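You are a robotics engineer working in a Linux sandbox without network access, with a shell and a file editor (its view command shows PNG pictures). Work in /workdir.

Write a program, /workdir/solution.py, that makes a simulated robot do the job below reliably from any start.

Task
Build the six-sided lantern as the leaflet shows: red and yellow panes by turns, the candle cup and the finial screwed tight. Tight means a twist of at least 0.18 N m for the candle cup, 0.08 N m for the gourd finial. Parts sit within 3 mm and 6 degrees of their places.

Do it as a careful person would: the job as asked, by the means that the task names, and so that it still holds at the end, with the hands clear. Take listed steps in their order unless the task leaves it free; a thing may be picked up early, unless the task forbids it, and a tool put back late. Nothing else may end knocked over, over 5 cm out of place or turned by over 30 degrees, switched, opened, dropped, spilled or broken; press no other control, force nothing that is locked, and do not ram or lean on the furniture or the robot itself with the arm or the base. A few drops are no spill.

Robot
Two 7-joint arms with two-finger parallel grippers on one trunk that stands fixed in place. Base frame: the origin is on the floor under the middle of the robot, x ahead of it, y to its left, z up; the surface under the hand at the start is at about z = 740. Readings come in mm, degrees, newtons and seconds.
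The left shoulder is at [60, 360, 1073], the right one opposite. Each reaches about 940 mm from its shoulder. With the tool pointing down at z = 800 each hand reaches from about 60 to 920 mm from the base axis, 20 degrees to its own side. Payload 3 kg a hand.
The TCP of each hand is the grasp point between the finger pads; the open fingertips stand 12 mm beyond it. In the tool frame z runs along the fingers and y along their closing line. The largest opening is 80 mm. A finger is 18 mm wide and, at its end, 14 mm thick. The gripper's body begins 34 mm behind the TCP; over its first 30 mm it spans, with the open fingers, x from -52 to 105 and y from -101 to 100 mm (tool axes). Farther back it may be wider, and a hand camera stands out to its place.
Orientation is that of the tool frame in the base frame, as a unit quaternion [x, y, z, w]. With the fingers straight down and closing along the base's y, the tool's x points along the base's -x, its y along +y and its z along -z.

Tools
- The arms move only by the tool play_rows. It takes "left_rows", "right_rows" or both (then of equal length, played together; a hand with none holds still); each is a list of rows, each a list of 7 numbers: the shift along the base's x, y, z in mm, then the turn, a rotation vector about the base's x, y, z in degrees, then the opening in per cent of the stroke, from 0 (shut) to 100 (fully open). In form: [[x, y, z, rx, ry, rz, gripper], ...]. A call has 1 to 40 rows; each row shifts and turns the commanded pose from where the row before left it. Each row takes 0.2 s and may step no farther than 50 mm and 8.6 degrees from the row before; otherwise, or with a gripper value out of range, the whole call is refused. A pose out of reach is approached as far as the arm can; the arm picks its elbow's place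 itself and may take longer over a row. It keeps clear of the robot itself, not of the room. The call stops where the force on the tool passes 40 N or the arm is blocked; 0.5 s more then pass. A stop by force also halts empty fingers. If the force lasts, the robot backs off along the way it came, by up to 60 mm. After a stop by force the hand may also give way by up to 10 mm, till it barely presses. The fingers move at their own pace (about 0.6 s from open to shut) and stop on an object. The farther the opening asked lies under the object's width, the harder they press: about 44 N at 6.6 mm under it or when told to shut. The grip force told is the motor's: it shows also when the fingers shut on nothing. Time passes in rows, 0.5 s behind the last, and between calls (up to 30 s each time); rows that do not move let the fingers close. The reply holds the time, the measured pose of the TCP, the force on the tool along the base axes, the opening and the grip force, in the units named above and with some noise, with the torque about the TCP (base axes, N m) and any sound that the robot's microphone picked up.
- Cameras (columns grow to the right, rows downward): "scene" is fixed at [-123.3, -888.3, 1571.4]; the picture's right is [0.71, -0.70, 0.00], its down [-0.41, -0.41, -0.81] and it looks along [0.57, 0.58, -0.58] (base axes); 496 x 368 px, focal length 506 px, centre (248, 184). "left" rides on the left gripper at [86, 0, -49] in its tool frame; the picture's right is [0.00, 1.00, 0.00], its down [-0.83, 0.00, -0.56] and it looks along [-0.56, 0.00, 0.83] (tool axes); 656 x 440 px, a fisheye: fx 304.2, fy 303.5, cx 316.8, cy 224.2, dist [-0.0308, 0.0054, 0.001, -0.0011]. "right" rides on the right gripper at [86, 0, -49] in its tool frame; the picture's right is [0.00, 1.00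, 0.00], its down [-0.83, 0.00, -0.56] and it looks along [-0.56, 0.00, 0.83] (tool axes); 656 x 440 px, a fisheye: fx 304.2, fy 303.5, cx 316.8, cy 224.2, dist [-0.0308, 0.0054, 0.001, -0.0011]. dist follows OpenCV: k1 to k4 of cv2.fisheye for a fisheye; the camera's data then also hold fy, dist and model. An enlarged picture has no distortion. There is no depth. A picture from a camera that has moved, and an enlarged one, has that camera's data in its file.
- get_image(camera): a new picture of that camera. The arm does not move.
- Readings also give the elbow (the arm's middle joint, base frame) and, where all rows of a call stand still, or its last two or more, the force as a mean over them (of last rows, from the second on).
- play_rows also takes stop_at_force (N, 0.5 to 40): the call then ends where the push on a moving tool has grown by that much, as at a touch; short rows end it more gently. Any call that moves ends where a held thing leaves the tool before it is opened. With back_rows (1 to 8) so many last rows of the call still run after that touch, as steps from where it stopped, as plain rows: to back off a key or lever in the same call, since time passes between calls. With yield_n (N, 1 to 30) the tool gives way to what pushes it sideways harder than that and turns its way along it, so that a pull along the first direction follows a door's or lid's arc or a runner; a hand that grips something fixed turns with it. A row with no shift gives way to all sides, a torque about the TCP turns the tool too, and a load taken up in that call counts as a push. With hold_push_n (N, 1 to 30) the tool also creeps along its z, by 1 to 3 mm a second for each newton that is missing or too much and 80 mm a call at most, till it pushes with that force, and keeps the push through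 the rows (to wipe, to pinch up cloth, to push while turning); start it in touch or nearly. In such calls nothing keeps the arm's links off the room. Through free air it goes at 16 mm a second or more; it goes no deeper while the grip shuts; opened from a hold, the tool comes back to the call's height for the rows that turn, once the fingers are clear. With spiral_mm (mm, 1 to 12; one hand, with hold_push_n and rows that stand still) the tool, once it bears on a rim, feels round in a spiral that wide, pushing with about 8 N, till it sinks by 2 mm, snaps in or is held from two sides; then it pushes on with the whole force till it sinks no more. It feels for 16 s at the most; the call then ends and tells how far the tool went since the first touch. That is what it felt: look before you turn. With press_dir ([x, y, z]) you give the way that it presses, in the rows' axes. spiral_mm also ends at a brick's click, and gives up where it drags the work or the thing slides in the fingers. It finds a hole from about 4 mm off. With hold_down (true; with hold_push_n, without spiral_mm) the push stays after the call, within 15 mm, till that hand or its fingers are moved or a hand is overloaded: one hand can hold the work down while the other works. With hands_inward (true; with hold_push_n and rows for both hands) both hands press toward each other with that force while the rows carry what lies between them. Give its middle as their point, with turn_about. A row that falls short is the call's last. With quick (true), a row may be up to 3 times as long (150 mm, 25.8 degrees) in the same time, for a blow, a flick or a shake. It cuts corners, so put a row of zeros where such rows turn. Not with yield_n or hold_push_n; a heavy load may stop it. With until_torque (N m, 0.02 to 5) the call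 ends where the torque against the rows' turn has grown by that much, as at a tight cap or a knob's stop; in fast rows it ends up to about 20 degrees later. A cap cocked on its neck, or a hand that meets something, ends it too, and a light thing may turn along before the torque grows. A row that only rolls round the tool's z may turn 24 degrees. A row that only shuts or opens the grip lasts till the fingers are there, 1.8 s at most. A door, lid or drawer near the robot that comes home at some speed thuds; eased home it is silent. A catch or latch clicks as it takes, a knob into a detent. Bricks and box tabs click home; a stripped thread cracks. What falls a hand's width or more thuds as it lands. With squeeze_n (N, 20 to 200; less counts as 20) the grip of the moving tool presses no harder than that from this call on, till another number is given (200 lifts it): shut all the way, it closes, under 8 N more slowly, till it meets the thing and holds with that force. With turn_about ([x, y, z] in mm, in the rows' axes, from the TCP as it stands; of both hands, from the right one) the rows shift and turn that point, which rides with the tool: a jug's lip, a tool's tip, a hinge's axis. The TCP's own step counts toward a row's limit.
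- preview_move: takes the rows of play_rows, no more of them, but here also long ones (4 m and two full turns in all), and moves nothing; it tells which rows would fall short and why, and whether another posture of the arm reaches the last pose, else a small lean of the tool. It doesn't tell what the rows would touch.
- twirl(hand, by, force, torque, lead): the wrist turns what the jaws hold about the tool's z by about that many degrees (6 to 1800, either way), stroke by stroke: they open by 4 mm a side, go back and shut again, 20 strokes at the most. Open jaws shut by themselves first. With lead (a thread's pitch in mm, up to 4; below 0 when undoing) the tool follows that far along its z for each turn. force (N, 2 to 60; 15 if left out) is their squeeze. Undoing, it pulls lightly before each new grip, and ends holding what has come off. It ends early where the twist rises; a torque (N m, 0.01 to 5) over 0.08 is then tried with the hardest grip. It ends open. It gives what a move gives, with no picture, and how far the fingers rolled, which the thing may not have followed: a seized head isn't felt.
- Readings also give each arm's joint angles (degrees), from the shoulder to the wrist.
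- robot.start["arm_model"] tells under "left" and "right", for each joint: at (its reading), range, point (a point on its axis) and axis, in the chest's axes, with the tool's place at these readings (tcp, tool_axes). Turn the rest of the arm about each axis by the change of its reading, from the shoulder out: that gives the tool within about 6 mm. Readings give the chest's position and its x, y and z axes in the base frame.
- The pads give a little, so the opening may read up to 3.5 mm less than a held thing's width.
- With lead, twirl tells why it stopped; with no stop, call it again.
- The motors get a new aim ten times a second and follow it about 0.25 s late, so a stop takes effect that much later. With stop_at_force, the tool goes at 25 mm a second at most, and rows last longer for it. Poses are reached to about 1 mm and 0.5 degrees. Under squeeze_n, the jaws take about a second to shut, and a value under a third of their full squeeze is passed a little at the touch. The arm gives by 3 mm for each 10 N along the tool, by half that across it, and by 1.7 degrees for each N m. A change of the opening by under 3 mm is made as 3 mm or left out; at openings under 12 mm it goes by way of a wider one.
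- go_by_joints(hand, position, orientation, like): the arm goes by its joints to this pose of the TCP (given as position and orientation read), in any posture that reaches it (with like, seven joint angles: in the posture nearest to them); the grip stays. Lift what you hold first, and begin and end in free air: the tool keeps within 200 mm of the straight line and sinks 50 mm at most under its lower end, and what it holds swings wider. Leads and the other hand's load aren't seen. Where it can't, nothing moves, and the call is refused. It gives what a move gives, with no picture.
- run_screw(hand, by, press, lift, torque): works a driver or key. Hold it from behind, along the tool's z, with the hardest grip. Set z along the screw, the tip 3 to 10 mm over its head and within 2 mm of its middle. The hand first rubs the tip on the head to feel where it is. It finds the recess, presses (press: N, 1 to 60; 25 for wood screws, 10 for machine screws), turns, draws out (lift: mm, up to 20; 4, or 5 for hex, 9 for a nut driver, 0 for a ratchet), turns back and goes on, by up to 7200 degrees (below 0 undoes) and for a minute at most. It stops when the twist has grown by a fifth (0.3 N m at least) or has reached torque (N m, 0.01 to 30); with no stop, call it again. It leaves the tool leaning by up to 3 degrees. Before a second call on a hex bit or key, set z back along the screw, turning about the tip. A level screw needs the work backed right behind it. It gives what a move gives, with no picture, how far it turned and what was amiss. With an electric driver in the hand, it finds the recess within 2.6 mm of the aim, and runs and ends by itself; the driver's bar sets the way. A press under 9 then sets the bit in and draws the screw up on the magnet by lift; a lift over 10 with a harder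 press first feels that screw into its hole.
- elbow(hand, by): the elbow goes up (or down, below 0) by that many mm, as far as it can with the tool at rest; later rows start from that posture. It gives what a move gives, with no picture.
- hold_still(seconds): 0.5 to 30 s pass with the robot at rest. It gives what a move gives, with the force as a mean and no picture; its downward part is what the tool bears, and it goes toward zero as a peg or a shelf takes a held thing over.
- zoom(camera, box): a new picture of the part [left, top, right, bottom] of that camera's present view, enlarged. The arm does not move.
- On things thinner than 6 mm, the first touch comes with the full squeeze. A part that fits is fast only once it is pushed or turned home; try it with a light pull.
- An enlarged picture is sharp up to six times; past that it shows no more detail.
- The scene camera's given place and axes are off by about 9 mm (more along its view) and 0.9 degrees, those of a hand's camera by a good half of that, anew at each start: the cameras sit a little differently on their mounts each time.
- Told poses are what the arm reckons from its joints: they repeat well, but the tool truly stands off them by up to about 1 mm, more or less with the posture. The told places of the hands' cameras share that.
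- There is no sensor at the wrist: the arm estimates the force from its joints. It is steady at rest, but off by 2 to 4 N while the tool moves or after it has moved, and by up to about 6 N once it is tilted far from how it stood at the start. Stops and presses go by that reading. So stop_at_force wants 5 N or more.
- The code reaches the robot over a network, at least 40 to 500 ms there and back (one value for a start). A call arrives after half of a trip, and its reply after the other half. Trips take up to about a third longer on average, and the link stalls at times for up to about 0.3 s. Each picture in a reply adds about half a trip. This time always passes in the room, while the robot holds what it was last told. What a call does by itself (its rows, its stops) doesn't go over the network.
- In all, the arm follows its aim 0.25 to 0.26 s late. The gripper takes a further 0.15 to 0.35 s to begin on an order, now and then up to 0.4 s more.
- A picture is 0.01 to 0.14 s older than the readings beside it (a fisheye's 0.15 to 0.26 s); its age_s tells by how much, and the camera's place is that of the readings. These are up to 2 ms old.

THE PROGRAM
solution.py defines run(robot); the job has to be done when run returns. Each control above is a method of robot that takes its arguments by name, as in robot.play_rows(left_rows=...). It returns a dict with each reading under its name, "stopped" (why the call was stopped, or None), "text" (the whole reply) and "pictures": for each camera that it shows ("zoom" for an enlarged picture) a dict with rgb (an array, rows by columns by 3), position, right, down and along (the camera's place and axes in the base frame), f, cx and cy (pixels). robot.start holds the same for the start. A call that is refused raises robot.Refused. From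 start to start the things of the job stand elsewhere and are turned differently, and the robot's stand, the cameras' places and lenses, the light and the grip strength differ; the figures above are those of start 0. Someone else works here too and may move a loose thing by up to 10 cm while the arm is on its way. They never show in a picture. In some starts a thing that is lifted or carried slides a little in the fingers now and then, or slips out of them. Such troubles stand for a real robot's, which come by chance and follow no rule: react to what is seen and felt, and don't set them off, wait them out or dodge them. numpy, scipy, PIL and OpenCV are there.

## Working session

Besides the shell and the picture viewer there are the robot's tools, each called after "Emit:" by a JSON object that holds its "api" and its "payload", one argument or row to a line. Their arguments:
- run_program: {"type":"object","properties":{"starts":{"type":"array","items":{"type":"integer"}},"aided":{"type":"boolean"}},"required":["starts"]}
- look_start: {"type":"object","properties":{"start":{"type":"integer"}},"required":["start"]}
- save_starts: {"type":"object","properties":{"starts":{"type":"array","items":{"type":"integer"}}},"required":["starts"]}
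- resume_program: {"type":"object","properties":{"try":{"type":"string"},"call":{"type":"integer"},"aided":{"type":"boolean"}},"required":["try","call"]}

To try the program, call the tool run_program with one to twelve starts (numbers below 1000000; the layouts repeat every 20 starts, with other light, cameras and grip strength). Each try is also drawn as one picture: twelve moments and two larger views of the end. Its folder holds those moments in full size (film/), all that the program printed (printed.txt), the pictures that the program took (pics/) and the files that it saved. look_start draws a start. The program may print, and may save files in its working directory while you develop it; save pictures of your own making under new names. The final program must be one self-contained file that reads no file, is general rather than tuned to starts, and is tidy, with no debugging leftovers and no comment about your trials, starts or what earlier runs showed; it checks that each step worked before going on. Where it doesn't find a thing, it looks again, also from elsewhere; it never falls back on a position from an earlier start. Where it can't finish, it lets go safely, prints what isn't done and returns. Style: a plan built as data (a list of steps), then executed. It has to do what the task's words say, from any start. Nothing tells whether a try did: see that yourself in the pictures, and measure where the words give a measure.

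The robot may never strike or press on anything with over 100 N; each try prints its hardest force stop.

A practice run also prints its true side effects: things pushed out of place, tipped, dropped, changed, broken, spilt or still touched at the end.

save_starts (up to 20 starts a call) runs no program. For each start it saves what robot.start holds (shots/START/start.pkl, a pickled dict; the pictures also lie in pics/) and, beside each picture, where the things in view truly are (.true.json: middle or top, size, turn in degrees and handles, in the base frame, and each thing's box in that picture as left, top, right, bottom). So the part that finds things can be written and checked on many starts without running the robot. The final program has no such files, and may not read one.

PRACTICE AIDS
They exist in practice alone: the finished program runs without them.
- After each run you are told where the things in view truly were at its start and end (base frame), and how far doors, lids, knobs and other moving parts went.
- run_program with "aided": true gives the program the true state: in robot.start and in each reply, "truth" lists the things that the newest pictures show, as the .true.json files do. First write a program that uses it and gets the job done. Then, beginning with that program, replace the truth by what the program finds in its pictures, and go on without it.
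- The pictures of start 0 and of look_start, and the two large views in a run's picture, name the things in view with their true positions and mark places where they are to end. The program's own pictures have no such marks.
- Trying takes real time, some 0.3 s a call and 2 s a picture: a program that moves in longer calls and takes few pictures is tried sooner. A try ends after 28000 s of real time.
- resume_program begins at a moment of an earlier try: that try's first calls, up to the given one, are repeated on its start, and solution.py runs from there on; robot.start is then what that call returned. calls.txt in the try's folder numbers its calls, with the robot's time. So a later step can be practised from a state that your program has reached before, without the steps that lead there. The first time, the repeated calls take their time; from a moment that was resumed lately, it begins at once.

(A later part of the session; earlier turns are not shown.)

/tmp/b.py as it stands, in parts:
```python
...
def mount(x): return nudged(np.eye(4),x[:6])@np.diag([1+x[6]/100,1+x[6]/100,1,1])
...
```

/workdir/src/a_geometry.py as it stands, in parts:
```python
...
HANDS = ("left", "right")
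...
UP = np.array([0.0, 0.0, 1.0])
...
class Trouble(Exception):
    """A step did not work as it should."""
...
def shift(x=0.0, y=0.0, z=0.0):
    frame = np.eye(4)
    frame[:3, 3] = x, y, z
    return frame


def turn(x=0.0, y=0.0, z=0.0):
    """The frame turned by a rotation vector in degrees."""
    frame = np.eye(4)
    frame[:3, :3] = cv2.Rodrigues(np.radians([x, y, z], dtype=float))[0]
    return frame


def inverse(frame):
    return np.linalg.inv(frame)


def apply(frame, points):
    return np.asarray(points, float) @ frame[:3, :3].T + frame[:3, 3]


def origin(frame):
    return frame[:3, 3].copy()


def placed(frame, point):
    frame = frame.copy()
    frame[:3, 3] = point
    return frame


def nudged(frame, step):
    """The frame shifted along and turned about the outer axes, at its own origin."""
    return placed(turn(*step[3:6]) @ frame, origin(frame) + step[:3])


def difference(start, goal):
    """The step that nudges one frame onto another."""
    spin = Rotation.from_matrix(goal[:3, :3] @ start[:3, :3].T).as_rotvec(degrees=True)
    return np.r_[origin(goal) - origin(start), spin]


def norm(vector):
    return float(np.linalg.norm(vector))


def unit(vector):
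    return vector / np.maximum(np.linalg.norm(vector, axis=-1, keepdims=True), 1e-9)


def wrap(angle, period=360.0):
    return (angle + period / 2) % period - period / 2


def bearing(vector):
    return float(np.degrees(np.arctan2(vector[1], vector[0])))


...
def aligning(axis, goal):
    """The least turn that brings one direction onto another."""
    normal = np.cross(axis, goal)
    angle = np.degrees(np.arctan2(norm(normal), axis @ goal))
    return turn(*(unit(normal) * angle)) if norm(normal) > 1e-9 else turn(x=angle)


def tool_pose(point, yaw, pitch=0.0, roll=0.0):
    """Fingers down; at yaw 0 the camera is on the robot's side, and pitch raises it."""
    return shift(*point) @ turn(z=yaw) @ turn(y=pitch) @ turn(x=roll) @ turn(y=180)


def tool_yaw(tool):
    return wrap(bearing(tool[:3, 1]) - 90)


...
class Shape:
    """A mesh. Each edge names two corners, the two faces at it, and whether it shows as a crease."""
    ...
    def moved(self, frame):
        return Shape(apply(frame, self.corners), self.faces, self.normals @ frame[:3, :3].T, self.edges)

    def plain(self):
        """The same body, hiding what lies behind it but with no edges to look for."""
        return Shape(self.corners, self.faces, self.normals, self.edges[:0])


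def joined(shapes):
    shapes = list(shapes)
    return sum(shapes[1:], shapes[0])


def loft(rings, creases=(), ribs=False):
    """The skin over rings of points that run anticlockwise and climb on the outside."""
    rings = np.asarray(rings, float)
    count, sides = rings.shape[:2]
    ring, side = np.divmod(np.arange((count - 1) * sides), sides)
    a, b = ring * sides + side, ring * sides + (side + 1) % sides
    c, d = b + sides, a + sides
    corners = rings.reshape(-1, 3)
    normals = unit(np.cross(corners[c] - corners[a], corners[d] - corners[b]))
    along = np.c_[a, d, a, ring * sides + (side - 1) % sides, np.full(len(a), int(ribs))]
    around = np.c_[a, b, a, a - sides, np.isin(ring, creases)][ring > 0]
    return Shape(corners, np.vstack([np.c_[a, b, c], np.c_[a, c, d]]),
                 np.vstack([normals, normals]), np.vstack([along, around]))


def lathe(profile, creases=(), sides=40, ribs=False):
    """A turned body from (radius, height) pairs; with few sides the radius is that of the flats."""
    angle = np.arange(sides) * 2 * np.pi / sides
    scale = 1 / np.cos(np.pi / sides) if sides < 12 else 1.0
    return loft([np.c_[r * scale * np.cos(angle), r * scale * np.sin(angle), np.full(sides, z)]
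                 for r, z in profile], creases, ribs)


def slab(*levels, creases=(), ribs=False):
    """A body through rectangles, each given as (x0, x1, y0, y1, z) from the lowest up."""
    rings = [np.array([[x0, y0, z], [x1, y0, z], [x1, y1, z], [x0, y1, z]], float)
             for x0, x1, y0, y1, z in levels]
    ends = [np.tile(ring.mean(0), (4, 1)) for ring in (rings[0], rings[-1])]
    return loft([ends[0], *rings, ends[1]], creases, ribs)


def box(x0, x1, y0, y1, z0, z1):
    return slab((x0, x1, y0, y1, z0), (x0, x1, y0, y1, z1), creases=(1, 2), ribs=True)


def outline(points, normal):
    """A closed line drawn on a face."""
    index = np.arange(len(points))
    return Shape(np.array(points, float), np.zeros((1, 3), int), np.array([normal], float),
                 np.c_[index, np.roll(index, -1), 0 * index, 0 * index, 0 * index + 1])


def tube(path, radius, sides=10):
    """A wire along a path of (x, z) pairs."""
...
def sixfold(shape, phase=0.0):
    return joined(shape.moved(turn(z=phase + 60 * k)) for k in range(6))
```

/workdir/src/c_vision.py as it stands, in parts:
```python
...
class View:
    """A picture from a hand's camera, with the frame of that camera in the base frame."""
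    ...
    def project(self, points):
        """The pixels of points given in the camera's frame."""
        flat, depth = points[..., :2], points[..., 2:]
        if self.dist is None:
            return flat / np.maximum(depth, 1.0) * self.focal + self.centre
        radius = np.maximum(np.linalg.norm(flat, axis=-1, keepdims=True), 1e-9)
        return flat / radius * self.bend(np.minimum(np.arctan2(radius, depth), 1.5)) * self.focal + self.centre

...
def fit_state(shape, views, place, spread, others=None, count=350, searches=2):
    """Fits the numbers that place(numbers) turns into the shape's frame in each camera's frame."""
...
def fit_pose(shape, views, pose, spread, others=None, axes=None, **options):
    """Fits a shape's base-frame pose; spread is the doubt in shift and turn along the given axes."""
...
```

View /tmp/m.png

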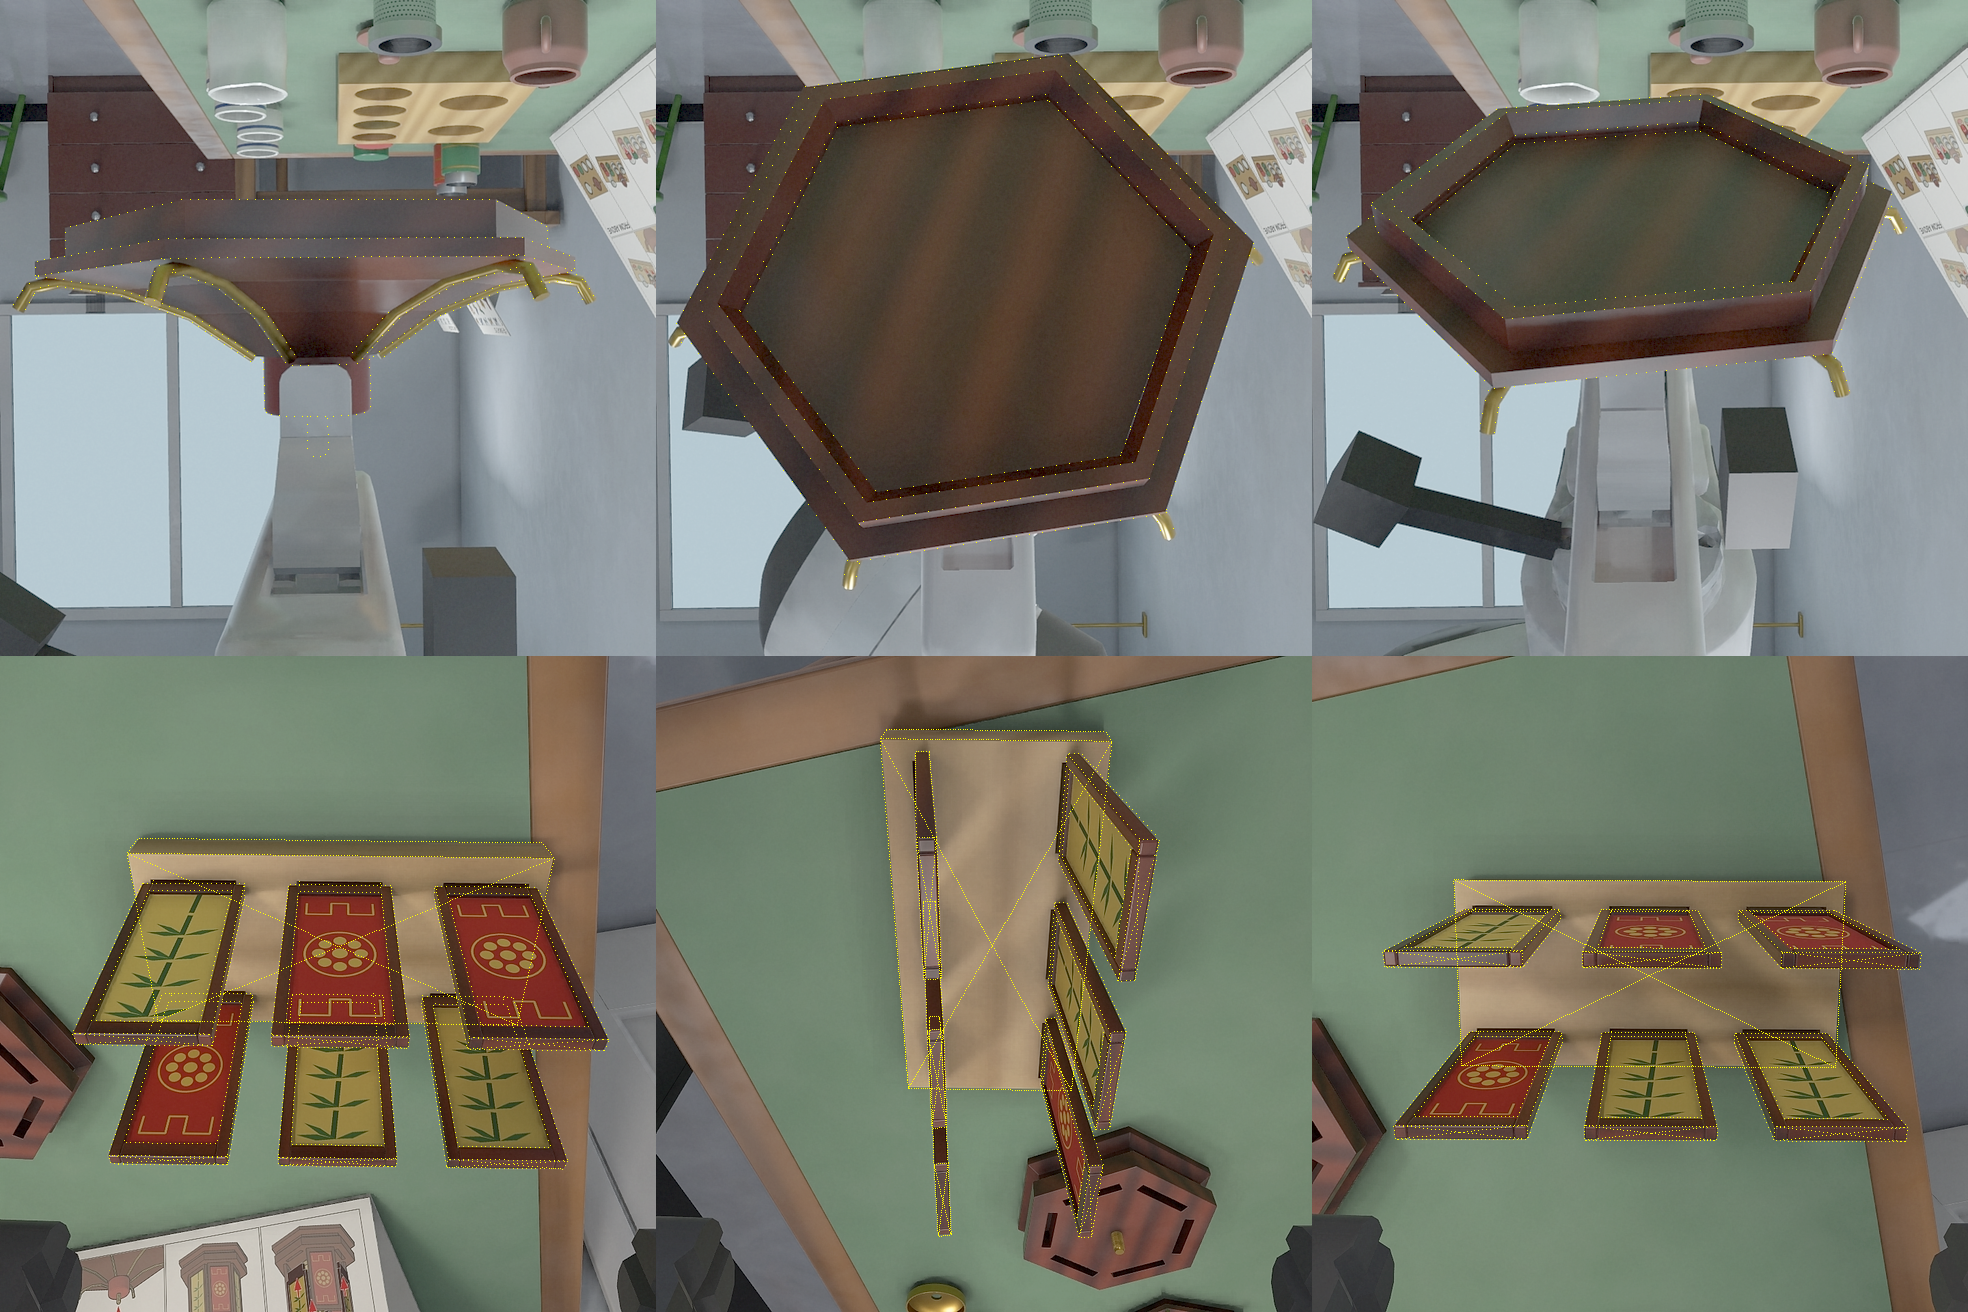

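```bash
cd /workdir; cp src/b_models.py dev/param_models.py; python3 - <<'E'
s=open('src/a_geometry.py').read()
s=s.replace("""    along = np.c_[a, d, a, ring * sides + (side - 1) % sides, np.full(len(a), int(ribs))]
""","""    before = ring * sides + (side - 1) % sides
    along = np.c_[a, d, a, before, ribs & ((normals * normals[before]).sum(1) < 0.6)]
""")
s=s.replace('''        return Shape(self.corners, self.faces, self.normals, self.edges[:0])
''','''        return Shape(self.corners, self.faces, self.normals, self.edges[:0])

    def dots(self, spacing):
        """Points all over the surface, at most this far apart."""
        a, b, c = (self.corners[self.faces[:, k]] for k in range(3))
        steps = np.ceil(np.linalg.norm([b - a, c - b, a - c], axis=2).max(0) / spacing).clip(1).astype(int)
        points = []
        for n in np.unique(steps):
            shares = np.array([(i, j, n - i - j) for i in range(n + 1) for j in range(n + 1 - i)]) / n
            points.append((shares @ np.stack([a, b, c], 1)[steps == n]).reshape(-1, 3))
        points = np.vstack(points)
        return points[np.unique(np.floor(points / spacing * 2), axis=0, return_index=True)[1]]
''')
open('src/a_geometry.py','w').write(s)
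E
cat > src/b_models.py <<'E'

# ------------------------------------------------------------------ the parts and the hand

DECK = 32.0
SLOT_RADIUS = 47.6
TONGUE = 14.0
PANE_HEIGHT = 119.0


def base_shape():
    near, far = SLOT_RADIUS - 3.3, SLOT_RADIUS + 3.3
    slot = outline([(-20.3, near, DECK), (20.3, near, DECK), (20.3, far, DECK), (-20.3, far, DECK)], UP)
    body = lathe([(0, 0), (65.8, 0), (65.8, 6), (56, 12), (56, 19), (62.35, 19), (62.35, DECK), (0, DECK)], (6,), 6)
    return body + sixfold(slot) + lathe([(3.9, DECK), (3.9, 45), (3, 46), (0, 46)], sides=20)


def roof_shape():
    body = lathe([(0, 9), (51.3, 9), (51.3, 6), (54.5, 0), (58.8, 0), (58.8, 9), (65.8, 9), (65.8, 13),
                  (48, 16), (30, 23.7), (12, 38), (0, 38)], (4, 7), 6)
    knob = lathe([(0, 36), (15, 36), (15, 51.3), (14.3, 52), (2.9, 52), (2.9, 63.3), (2.3, 64), (0, 64)], sides=32)
    rib = tube([(16.4, 36.7), (35, 23.9), (55, 16.4), (74, 13.9), (77.6, 16.8), (80.7, 22.2)], 1.6)
    return body + knob + sixfold(rib)


def pane_shape():
    window = outline([(-20.2, -3, 20.5), (20.2, -3, 20.5), (20.2, -3, 112.7), (-20.2, -3, 112.7)], (0, -1, 0))
    tongue = slab((-19, 19, -2, 2, 0), (-20, 20, -3, 3, 1.3), (-20, 20, -3, 3, TONGUE))
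    frame = slab((-25, 25, -3, 3, TONGUE), (-25, 25, -3, 3, PANE_HEIGHT - 0.7),
                 (-24.3, 24.3, -2.4, 2.4, PANE_HEIGHT), creases=(3,), ribs=True)
    return tongue + frame + window + window.moved(turn(z=180))


def hand_shape(opening):
    """The fingers and the gripper's body as the hand's own camera has them in its way."""
    inner = opening / 2
    finger = slab((-13, 13, inner + 4, inner + 27, -36), (-10, 10, inner - 0.5, inner + 15, -7),
                  (-10, 10, inner - 0.5, inner + 15, 12.5))
    return (finger + finger.moved(turn(z=180)) + box(-22, 22, -101, 101, -70, -35)).plain()


@dataclass(eq=False)
class Kind:
    """A sort of thing. Its z is up as it is mounted, and it is held at grip height across its width."""
    name: str
    shape: Shape
    grip: float = 0.0
    width: float = 0.0
    symmetry: float = 0.0
    dots: np.ndarray = None

    def __post_init__(self):
        self.dots = self.shape.dots(3.0)
        self.middle = (self.shape.corners.min(0) + self.shape.corners.max(0)) / 2
        self.radius = float(np.linalg.norm(self.shape.corners - self.middle, axis=1).max())


BASE = Kind("base", base_shape(), symmetry=60)
ROOF = Kind("roof", roof_shape(), grip=51.5, width=30, symmetry=60)
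PANE = Kind("pane", pane_shape(), grip=111, width=6, symmetry=180)
HOLDER = Kind("holder", box(-102, 102, -50, 50, 0, 20), symmetry=180)
LEAFLET = Kind("leaflet", slab((-210, 210, -96.5, 96.5, 0), (-210, 210, -1, 1, 265), ribs=True), symmetry=180)
PAN = Kind("drip pan", lathe([(4.5, 2), (4.5, 0), (20, 0), (26, 5), (26, 12), (24.6, 12), (24.6, 5.3), (19, 2),
                              (4.5, 2), (4.5, 0)], (1, 3, 4, 5, 6, 8)), grip=14, width=52)
CUP = Kind("candle cup", lathe([(0, 12), (4.3, 12), (4.3, 0), (11, 0), (11, 3), (8, 6), (8, 11), (14.5, 16),
                                (14.5, 34), (12.6, 34), (11.25, 33), (11.25, 18), (0, 18)], (2, 3, 4, 7, 8, 10)),
           grip=28, width=29)
CANDLE = Kind("candle", lathe([(0, 0), (10, 0), (10.9, 1), (10.9, 52), (2.4, 52), (4.4, 57.7), (1, 70), (0, 70)],
                              (3,)), grip=46, width=22)
FINIAL = Kind("finial", lathe([(0, 9), (3.3, 9), (3.3, 0), (11, 0), (13.5, 3), (13.5, 14), (11, 18), (6, 21),
                               (8.5, 25), (8.5, 29), (0.05, 38), (0, 38)], (2, 3)), grip=14, width=27)

LENS = np.array([[0, -0.8269, -0.5624, 86], [1, 0, 0, 0], [0, -0.5624, 0.8269, -48.6], [0, 0, 0, 1]])

E
cat > src/d_arm.py <<'E'

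# ------------------------------------------------------------------ arms

class Lost(Trouble):
    """The held part has left the fingers."""


class Arm:
    """One arm with its gripper and its camera."""

    def __init__(self, robot, side, readings):
        self.robot, self.side, self.readings = robot, side, readings
        self.sign = 1 if side == "left" else -1
        self.shoulder = np.array(robot.start["chest position"]) + [60, 360 * self.sign, 0]
        self.mount = LENS.copy()
        self.calibrated = False
        self.fisheye = View(robot.start["pictures"][side], None)
        self.asked = self.opening
        self.aim = self.pose
        self.held = None

    def read(self, name):
        return self.readings[f"{self.side}_{name}"]

    @property
    def pose(self):
        frame = shift(*self.read("position"))
        frame[:3, :3] = Rotation.from_quat(self.read("orientation")).as_matrix()
        return frame

    @property
    def opening(self):
        return self.read("grip_width")

    def call(self, control, **arguments):
        reply = getattr(self.robot, control)(**arguments)
        self.readings.update({key: value for key, value in reply.items() if key.startswith(HANDS)})
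        return reply

    def twist(self, tool):
        """The tool's yaw, counted so that the wrist can pass from any such value to any other."""
        level = aligning(tool[:3, 2], -UP) @ tool
        middle = bearing(origin(tool) - self.shoulder) - 45 * self.sign
        return middle + wrap(tool_yaw(level) - middle), wrap(tool_yaw(level) - middle)

    def between(self, start, goal, step=40.0, spin=8.0):
        """Poses on the straight way to the goal, the goal included."""
        yaws = [self.twist(tool)[0] for tool in (start, goal)]
        leans = [difference(np.eye(4), inverse(tool_pose(origin(tool), yaw)) @ tool)[3:]
                 for tool, yaw in zip((start, goal), yaws)]
        way, swing = origin(goal) - origin(start), np.hypot(yaws[1] - yaws[0], norm(leans[1] - leans[0]))
        count = int(np.ceil(max(norm(way) / step, swing / spin, 1e-6)))
        return [tool_pose(origin(start) + way * share, yaws[0] + (yaws[1] - yaws[0]) * share)
                @ turn(*(leans[0] + (leans[1] - leans[0]) * share)) for share in np.arange(1, count + 1) / count]

    def rows(self, steps):
        return [[*map(float, step), float(np.clip(self.asked / 0.8, 0, 100))] for step in steps]

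    def play(self, steps, **options):
        """Plays steps of the commanded pose; returns why they were stopped, if they were."""
        for first in range(0, len(steps), 40):
            batch = steps[first:first + 40]
            reply = self.call("play_rows", **{f"{self.side}_rows": self.rows(batch)}, **options)
            for step in batch:
                self.aim = nudged(self.aim, step)
            gap = difference(self.pose, self.aim)
            if reply["stopped"] or norm(gap[:3]) > 3 or norm(gap[3:]) > 2:
                self.aim = self.pose
            if reply["stopped"]:
                if "left the tool" in reply["stopped"]:
                    raise Lost(reply["stopped"])
                return reply["stopped"]
        return None

    def follow(self, stations, step=40.0, spin=8.0, rest=2, **options):
        poses = [self.aim]
        for station in stations:
            poses += self.between(poses[-1], station, step, spin)
        steps = [difference(a, b) for a, b in zip(poses, poses[1:])]
        return self.play(steps + [np.zeros(6)] * rest, **options)

    def go(self, *stations, **options):
        """Moves through free air, and checks that the hand arrived."""
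        stopped = self.follow(stations, **options)
        miss = difference(self.pose, stations[-1])
        if stopped or norm(miss[:3]) > 4 or norm(miss[3:]) > 3:
            raise Trouble(f"the {self.side} hand did not arrive: {stopped or 'out of reach'}")

    def reaches(self, *stations):
        """Whether the arm can pass through these poses from where it is."""
        poses = [self.aim]
        for station in stations:
            poses += self.between(poses[-1], station, 300, 45)
        rows = self.rows(difference(a, b) for a, b in zip(poses, poses[1:]))
        try:
            return "every row is in reach" in self.call("preview_move", **{f"{self.side}_rows": rows})["text"]
        except self.robot.Refused:
            return False

    def slack(self, tool):
        """How far, roughly, a pose lies within the arm's reach and the wrist's range."""
        outward = unit((origin(tool) - self.shoulder) * [1, 1, 0])
        flange = origin(tool) - 207 * tool[:3, 2]
        wrist = flange - 88 * unit(outward - tool[:3, 2] * (outward @ tool[:3, 2]))
        stretch = norm(wrist - self.shoulder)
        return min(715 - stretch, stretch - 230, 2 * (158 - abs(self.twist(tool)[1])))

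    def fingers(self, opening, **options):
        self.asked = opening
        self.play([np.zeros(6)] * 2, **options)

    def picture(self, picture):
        """The view of a picture; its own axes tell the tool's turn more finely than the readings do."""
        axes = Rotation.from_matrix(np.c_[picture["right"], picture["down"], picture["along"]] @ LENS[:3, :3].T)
        tool = self.pose
        tool[:3, :3] = axes.as_matrix()
        return View(picture, tool @ self.mount, tool, self.opening)

    def wide_view(self):
        return self.picture(self.call("get_image", camera=self.side)["pictures"][self.side])

    def close_view(self, points, margin=8.0):
        """An enlarged view that holds these points."""
        pixels = self.fisheye.project(apply(inverse(self.pose @ self.mount), points))
        low = np.clip(pixels.min(0) - margin, 40 * np.array([1, 0]), self.fisheye.size - 100)
        high = np.clip(pixels.max(0) + margin, low + 50, self.fisheye.size - 40 * np.array([1, 0]))
        reply = self.call("zoom", camera=self.side, box=[int(v) for v in (*low, *high)])
        return self.picture(reply["pictures"]["zoom"])


def viewpoint(point, distance, yaw, pitch=0.0):
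    """The tool pose whose camera looks straight at the point from that far."""
    return shift(*point) @ placed(tool_pose((0, 0, 0), yaw, pitch) @ LENS, 0) @ shift(z=-distance) @ inverse(LENS)

E
cat > dev/exp_common.py <<'E'
import pickle,time
np.set_printoptions(precision=2,suppress=True,linewidth=170)
def truth(robot,name):
    return [t for t in robot.start['truth'] if name in t['name']]
def tpose(t): return shift(t['centre'][0],t['centre'][1],740)@turn(z=t['yaw'])
def calib(a,B,views):
    V=[]
    for yaw,pitch,d in views:
        a.go(viewpoint(apply(B,[0,0,32]),d,yaw,pitch),rest=3); V.append(a.close_view(apply(B,BASE.shape.corners),15))
    f=fit_state(BASE.shape,V,lambda x:[inverse(v.camera@nudged(np.eye(4),x[6:]))@nudged(B,x[:6]) for v in V],[4,4,0,0,0,2,4,4,6,.7,.7,.7],searches=4)
    a.mount=a.mount@nudged(np.eye(4),f.state[6:]); print('calib',f.state,f.support); return nudged(B,f.state[:6])
def st(a,tag): print(tag,a.readings.get('t'),origin(a.pose),round(tool_yaw(a.pose),1),'F',a.read('wrist_force'),'T',a.read('torque'),'w',a.opening)
def snap(v,name): cv2.imwrite(name+'.png',v.rgb[:,:,::-1].astype('u1'))
E
cat > /tmp/e.py <<'E'
def run(robot):
    t0=time.time()
    rd=dict(robot.start); L=Arm(robot,'left',rd); a=Arm(robot,'right',rd)
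    L.go(tool_pose([400,500,1100],0))
    B=calib(a,tpose(truth(robot,'base')[0]),[(-50,0,200),(40,22,190),(130,0,200)])
    print('wall',time.time()-t0)
    # positioning tests
    for k in range(6):
        G=tool_pose([500+20*k,-100+15*k,900],-40+30*k)
        a.go(G); out=[]
        for i in range(6):
            tip=apply(G,[0,0,110])-apply(a.pose,[0,0,110]); out.append(round(norm(tip[:2]),2))
            if k%2==0: a.play([np.r_[tip,0,0,0],np.zeros(6)])
            else:
                w=np.array([3,3,3,1.,1,1]); a.play([w,np.zeros(6),np.r_[tip,0,0,0]-w,np.zeros(6)])
        print('servo',k%2,out)
    print('wall',time.time()-t0)
    for kind,name,seat,entry in [(PAN,'pan',32,46),(CUP,'cup',34,46)]:
        P=tpose(truth(robot,name)[0]); yaw=0
        a.asked=kind.width+16
        a.go(placed(a.pose,origin(a.pose)*[1,1,0]+[0,0,880]),tool_pose(apply(P,[0,0,kind.grip+60]),yaw),rest=3)
        v=a.close_view(apply(P,kind.shape.corners)); f=fit_pose(kind.shape,[v],P,[2,2,.5,0,0,0]); P=f.pose; print(name,f.state,f.support)
        a.go(tool_pose(apply(P,[0,0,kind.grip]),yaw),step=20)
        a.fingers(0,squeeze_n=30); st(a,'gripped'); I=inverse(a.pose)@P
        a.go(shift(z=55)@a.aim); st(a,'lifted')
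        G=B@shift(z=entry+6); T=tool_pose(origin(G)+[0,0,kind.grip],yaw); a.go(T,rest=3)
        for i in range(2):
            v=a.close_view(apply(a.pose@I,kind.shape.corners)); f=fit_pose(kind.shape,[v],v.tool@I,[1.5,1,1.5,1,2,0],axes=v.tool); I=inverse(v.tool)@f.pose; print(' in',f.state,f.support,origin(I),I[:3,2]); snap(v,f'{name}_in{i}')
            v=a.close_view(apply(B,BASE.shape.corners)); f=fit_pose(BASE.shape,[v],B,[1.5,1.5,.5,0,0,1],others=kind.shape.moved(v.tool@I).plain()); B=f.pose; print(' base',f.state,f.support); snap(v,f'{name}_base{i}')
            H=a.pose@I; goal=placed(aligning(H[:3,2],UP)@H,apply(B,[0,0,entry+2])); T=goal@inverse(I); a.go(T,rest=3)
            for j in range(4):
                e=origin(goal)-origin(a.pose@I); print('  e',e)
                if norm(e[:2])<.3: break
                w=np.array([0,0,2,0,0,0]); a.play([w,np.r_[e,0,0,0]-w,np.zeros(6)])
        s=a.play([np.r_[0,0,-(entry+3-seat)/4,0,0,0]]*4,stop_at_force=7); st(a,'down'); print(s,origin(inverse(B)@a.pose@I))
        if kind is PAN:
            a.fingers(kind.width+10); a.go(shift(z=50)@a.aim)
    print('wall',time.time()-t0)
    snap(a.close_view(apply(B,[[-30,-30,30],[30,30,70],[30,-30,30],[-30,30,70]])),'cup_on')
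    for i in range(4):
        r=a.call('twirl',hand='right',by=720,lead=1.25,torque=0.25); a.aim=a.pose; st(a,'twirl'); print({k:v for k,v in r.items() if not k.startswith(('left','right_','chest','truth','text'))})
        v=a.close_view(apply(B,BASE.shape.corners)); f=fit_pose(BASE.shape,[v],B,[3,3,.5,0,0,10],searches=3,others=PAN.shape.moved(B@shift(z=32)).plain()); B=f.pose; print(' base',f.state,f.support)
        C=placed(B,apply(B,[0,0,0])*[1,1,0]+[0,0,a.pose[2,3]-28]); v=a.close_view(apply(C,CUP.shape.corners)); f=fit_pose(CUP.shape,[v],C,[1,1,3,1,1,0]); print(' cup',origin(inverse(B)@f.pose),f.support); snap(v,f'tw{i}')
        print('wall',time.time()-t0)
E
cat src/*.py dev/exp_common.py /tmp/e.py > solution.py
```

```text
(no output)
```

Emit:
{"api": "run_program", "payload": {
  "starts": [18],
  "aided": true
}}

```text
start 18: the program crashed; ended at 97 s after 70 calls; force stops 1, the hardest at 57 N; side effects: lantern candle is still touched; picture: runs/007_start18/film.png
truly, at the start (base frame, mm): lantern base middle [543.0, -24.0, 763.0], turned 75.0 degrees; drip pan middle [381.0, -131.0, 746.0], turned -103.0 degrees; battery candle middle [403.0, -328.0, 775.0], turned 139.0 degrees; red lantern pane middle [489.0, 297.0, 806.0], turned -102.0 degrees; yellow lantern pane middle [553.0, 283.0, 806.0], turned -102.0 degrees; red lantern pane middle [474.0, 226.0, 806.0], turned -102.0 degrees; yellow lantern pane middle [538.0, 212.0, 806.0], turned -102.0 degrees; red lantern pane middle [523.0, 142.0, 806.0], turned -102.0 degrees; yellow lantern pane middle [459.0, 156.0, 806.0], turned -102.0 degrees; lantern roof middle [581.0, -242.0, 772.0], turned -87.0 degrees; candle cup middle [413.0, -241.0, 757.0], turned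 -66.0 degrees; gourd finial middle [349.0, -237.0, 753.0], turned 104.0 degrees; panel holder middle [500.0, 220.0, 750.0], turned -102.0 degrees; leaflet middle [844.0, 0.0, 873.0], turned -84.0 degrees; steel infuser middle [503.0, -430.0, 759.0], turned -90.0 degrees; small pitcher middle [398.0, -460.0, 771.0], turned -110.0 degrees
truly, at the end (base frame, mm): lantern base middle [543.0, -24.0, 763.0], turned 75.0 degrees; drip pan middle [542.0, -23.0, 778.0], turned -105.0 degrees; battery candle middle [403.0, -328.0, 775.0], turned 139.0 degrees; red lantern pane middle [489.0, 297.0, 806.0], turned -102.0 degrees; yellow lantern pane middle [553.0, 283.0, 806.0], turned -102.0 degrees; red lantern pane middle [474.0, 226.0, 806.0], turned -102.0 degrees; yellow lantern pane middle [538.0, 212.0, 806.0], turned -102.0 degrees; red lantern pane middle [523.0, 142.0, 806.0], turned -102.0 degrees; yellow lantern pane middle [459.0, 156.0, 806.0], turned -102.0 degrees; lantern roof middle [581.0, -242.0, 772.0], turned -87.0 degrees; candle cup middle [413.0, -241.0, 757.0], turned -66.0 degrees; gourd finial middle [349.0, -237.0, 753.0], turned 104.0 degrees; steel infuser middle [503.0, -430.0, 759.0], turned -90.0 degrees; small pitcher middle [398.0, -460.0, 771.0], turned -110.0 degrees; clay pot lid middle [498.0, -515.0, 753.0], turned -90.0 degrees; small clay pot middle [603.0, -469.0, 765.0], turned -78.0 degrees
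calib [-0.11 -0.51  0.    0.    0.    0.01  2.5  -0.59  1.8   0.73  0.2   0.27] 0.8313771174533555
wall 9.553827047348022
servo 0 [1.58, 0.33, 0.35, 0.23, 0.66, 0.43]
servo 1 [2.03, 0.54, 1.01, 1.39, 1.01, 0.16]
servo 0 [2.16, 0.63, 0.37, 0.37, 0.68, 0.49]
servo 1 [2.06, 0.63, 0.76, 0.31, 0.22, 0.51]
servo 0 [2.26, 0.36, 0.29, 0.27, 0.98, 0.09]
servo 1 [2.36, 0.46, 0.63, 0.52, 1.21, 1.02]
wall 41.62649750709534
pan [ 0.8  -1.   -0.37  0.    0.    0.  ] 0.8343942459675795
gripped 0.0 [ 383.4 -130.1  753.9] 0.0 F [1.4, -1.8, 1.0] T [0.0, 0.23, 0.12] w 49.8
lifted 0.0 [ 383.2 -130.3  808.3] 0.0 F [0.4, -1.1, -3.8] T [0.13, 0.12, -0.05] w 49.8
 in [-0.37  1.78  4.51 -0.1  -1.18  0.  ] 0.8365393653722979 [ 1.24 -0.15 18.78] [ 0.02  0.   -1.  ]
 base [ 0.15  0.11 -0.46  0.    0.    0.11] 0.8193707515058644
  e [-0.95 -2.01  0.19]
  e [-0.45 -0.21 -0.61]
  e [0.05 0.19 0.19]
 in [-0.2  -0.01  1.98  0.02 -1.81  0.  ] 0.8201393277227891 [ 1.03 -0.16 20.76] [ 0.05  0.   -1.  ]
 base [-0.22 -0.08 -0.16  0.    0.   -0.02] 0.8061913844464024
  e [-1.57 -1.67 -0.65]
  e [0.13 0.03 0.45]
down 0.0 [544.8 -23.6 791.9] 0.0 F [2.6, -0.9, -0.1] T [-0.12, 0.24, 0.04] w 49.2
stopped in row 4 (right hand): the force on the tool changed by as much as was asked; the commanded pose now lies on the row's line, as far along as the tool got [ 0.62  0.3  31.85]
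cup [ 0.66 -0.94 -0.29  0.    0.    0.  ] 0.905027232197391
Traceback (most recent call last):
  File "solution.py", line 661, in run
    a.go(tool_pose(apply(P,[0,0,kind.grip]),yaw),step=20)
    ~~~~^^^^^^^^^^^^^^^^^^^^^^^^^^^^^^^^^^^^^^^^^^^^^^^^^
  File "solution.py", line 578, in go
    raise Trouble(f"the {self.side} hand did not arrive: {stopped or 'out of reach'}")
<run_path>.Trouble: the right hand did not arrive: stopped in row 5 (right hand): the force on the tool passed its limit at 57 N (the readings are from after the stop); the commanded pose is now the measured one
```

```bash
cd /workdir; head -42 runs/007*/printed.txt | cut -c1-400
```

```text
calib [-0.11 -0.51  0.    0.    0.    0.01  2.5  -0.59  1.8   0.73  0.2   0.27] 0.8313771174533555
wall 9.553827047348022
servo 0 [1.58, 0.33, 0.35, 0.23, 0.66, 0.43]
servo 1 [2.03, 0.54, 1.01, 1.39, 1.01, 0.16]
servo 0 [2.16, 0.63, 0.37, 0.37, 0.68, 0.49]
servo 1 [2.06, 0.63, 0.76, 0.31, 0.22, 0.51]
servo 0 [2.26, 0.36, 0.29, 0.27, 0.98, 0.09]
servo 1 [2.36, 0.46, 0.63, 0.52, 1.21, 1.02]
wall 41.62649750709534
pan [ 0.8  -1.   -0.37  0.    0.    0.  ] 0.8343942459675795
gripped 0.0 [ 383.4 -130.1  753.9] 0.0 F [1.4, -1.8, 1.0] T [0.0, 0.23, 0.12] w 49.8
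lifted 0.0 [ 383.2 -130.3  808.3] 0.0 F [0.4, -1.1, -3.8] T [0.13, 0.12, -0.05] w 49.8
 in [-0.37  1.78  4.51 -0.1  -1.18  0.  ] 0.8365393653722979 [ 1.24 -0.15 18.78] [ 0.02  0.   -1.  ]
 base [ 0.15  0.11 -0.46  0.    0.    0.11] 0.8193707515058644
  e [-0.95 -2.01  0.19]
  e [-0.45 -0.21 -0.61]
  e [0.05 0.19 0.19]
 in [-0.2  -0.01  1.98  0.02 -1.81  0.  ] 0.8201393277227891 [ 1.03 -0.16 20.76] [ 0.05  0.   -1.  ]
 base [-0.22 -0.08 -0.16  0.    0.   -0.02] 0.8061913844464024
  e [-1.57 -1.67 -0.65]
  e [0.13 0.03 0.45]
down 0.0 [544.8 -23.6 791.9] 0.0 F [2.6, -0.9, -0.1] T [-0.12, 0.24, 0.04] w 49.2
stopped in row 4 (right hand): the force on the tool changed by as much as was asked; the commanded pose now lies on the row's line, as far along as the tool got [ 0.62  0.3  31.85]
cup [ 0.66 -0.94 -0.29  0.    0.    0.  ] 0.905027232197391
Traceback (most recent call last):
  File "solution.py", line 661, in run
    a.go(tool_pose(apply(P,[0,0,kind.grip]),yaw),step=20)
    ~~~~^^^^^^^^^^^^^^^^^^^^^^^^^^^^^^^^^^^^^^^^^^^^^^^^^
  File "solution.py", line 578, in go
    raise Trouble(f"the {self.side} hand did not arrive: {stopped or 'out of reach'}")
<run_path>.Trouble: the right hand did not arrive: stopped in row 5 (right hand): the force on the tool passed its limit at 57 N (the readings are from after the stop); the commanded pose is now the measured one
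```

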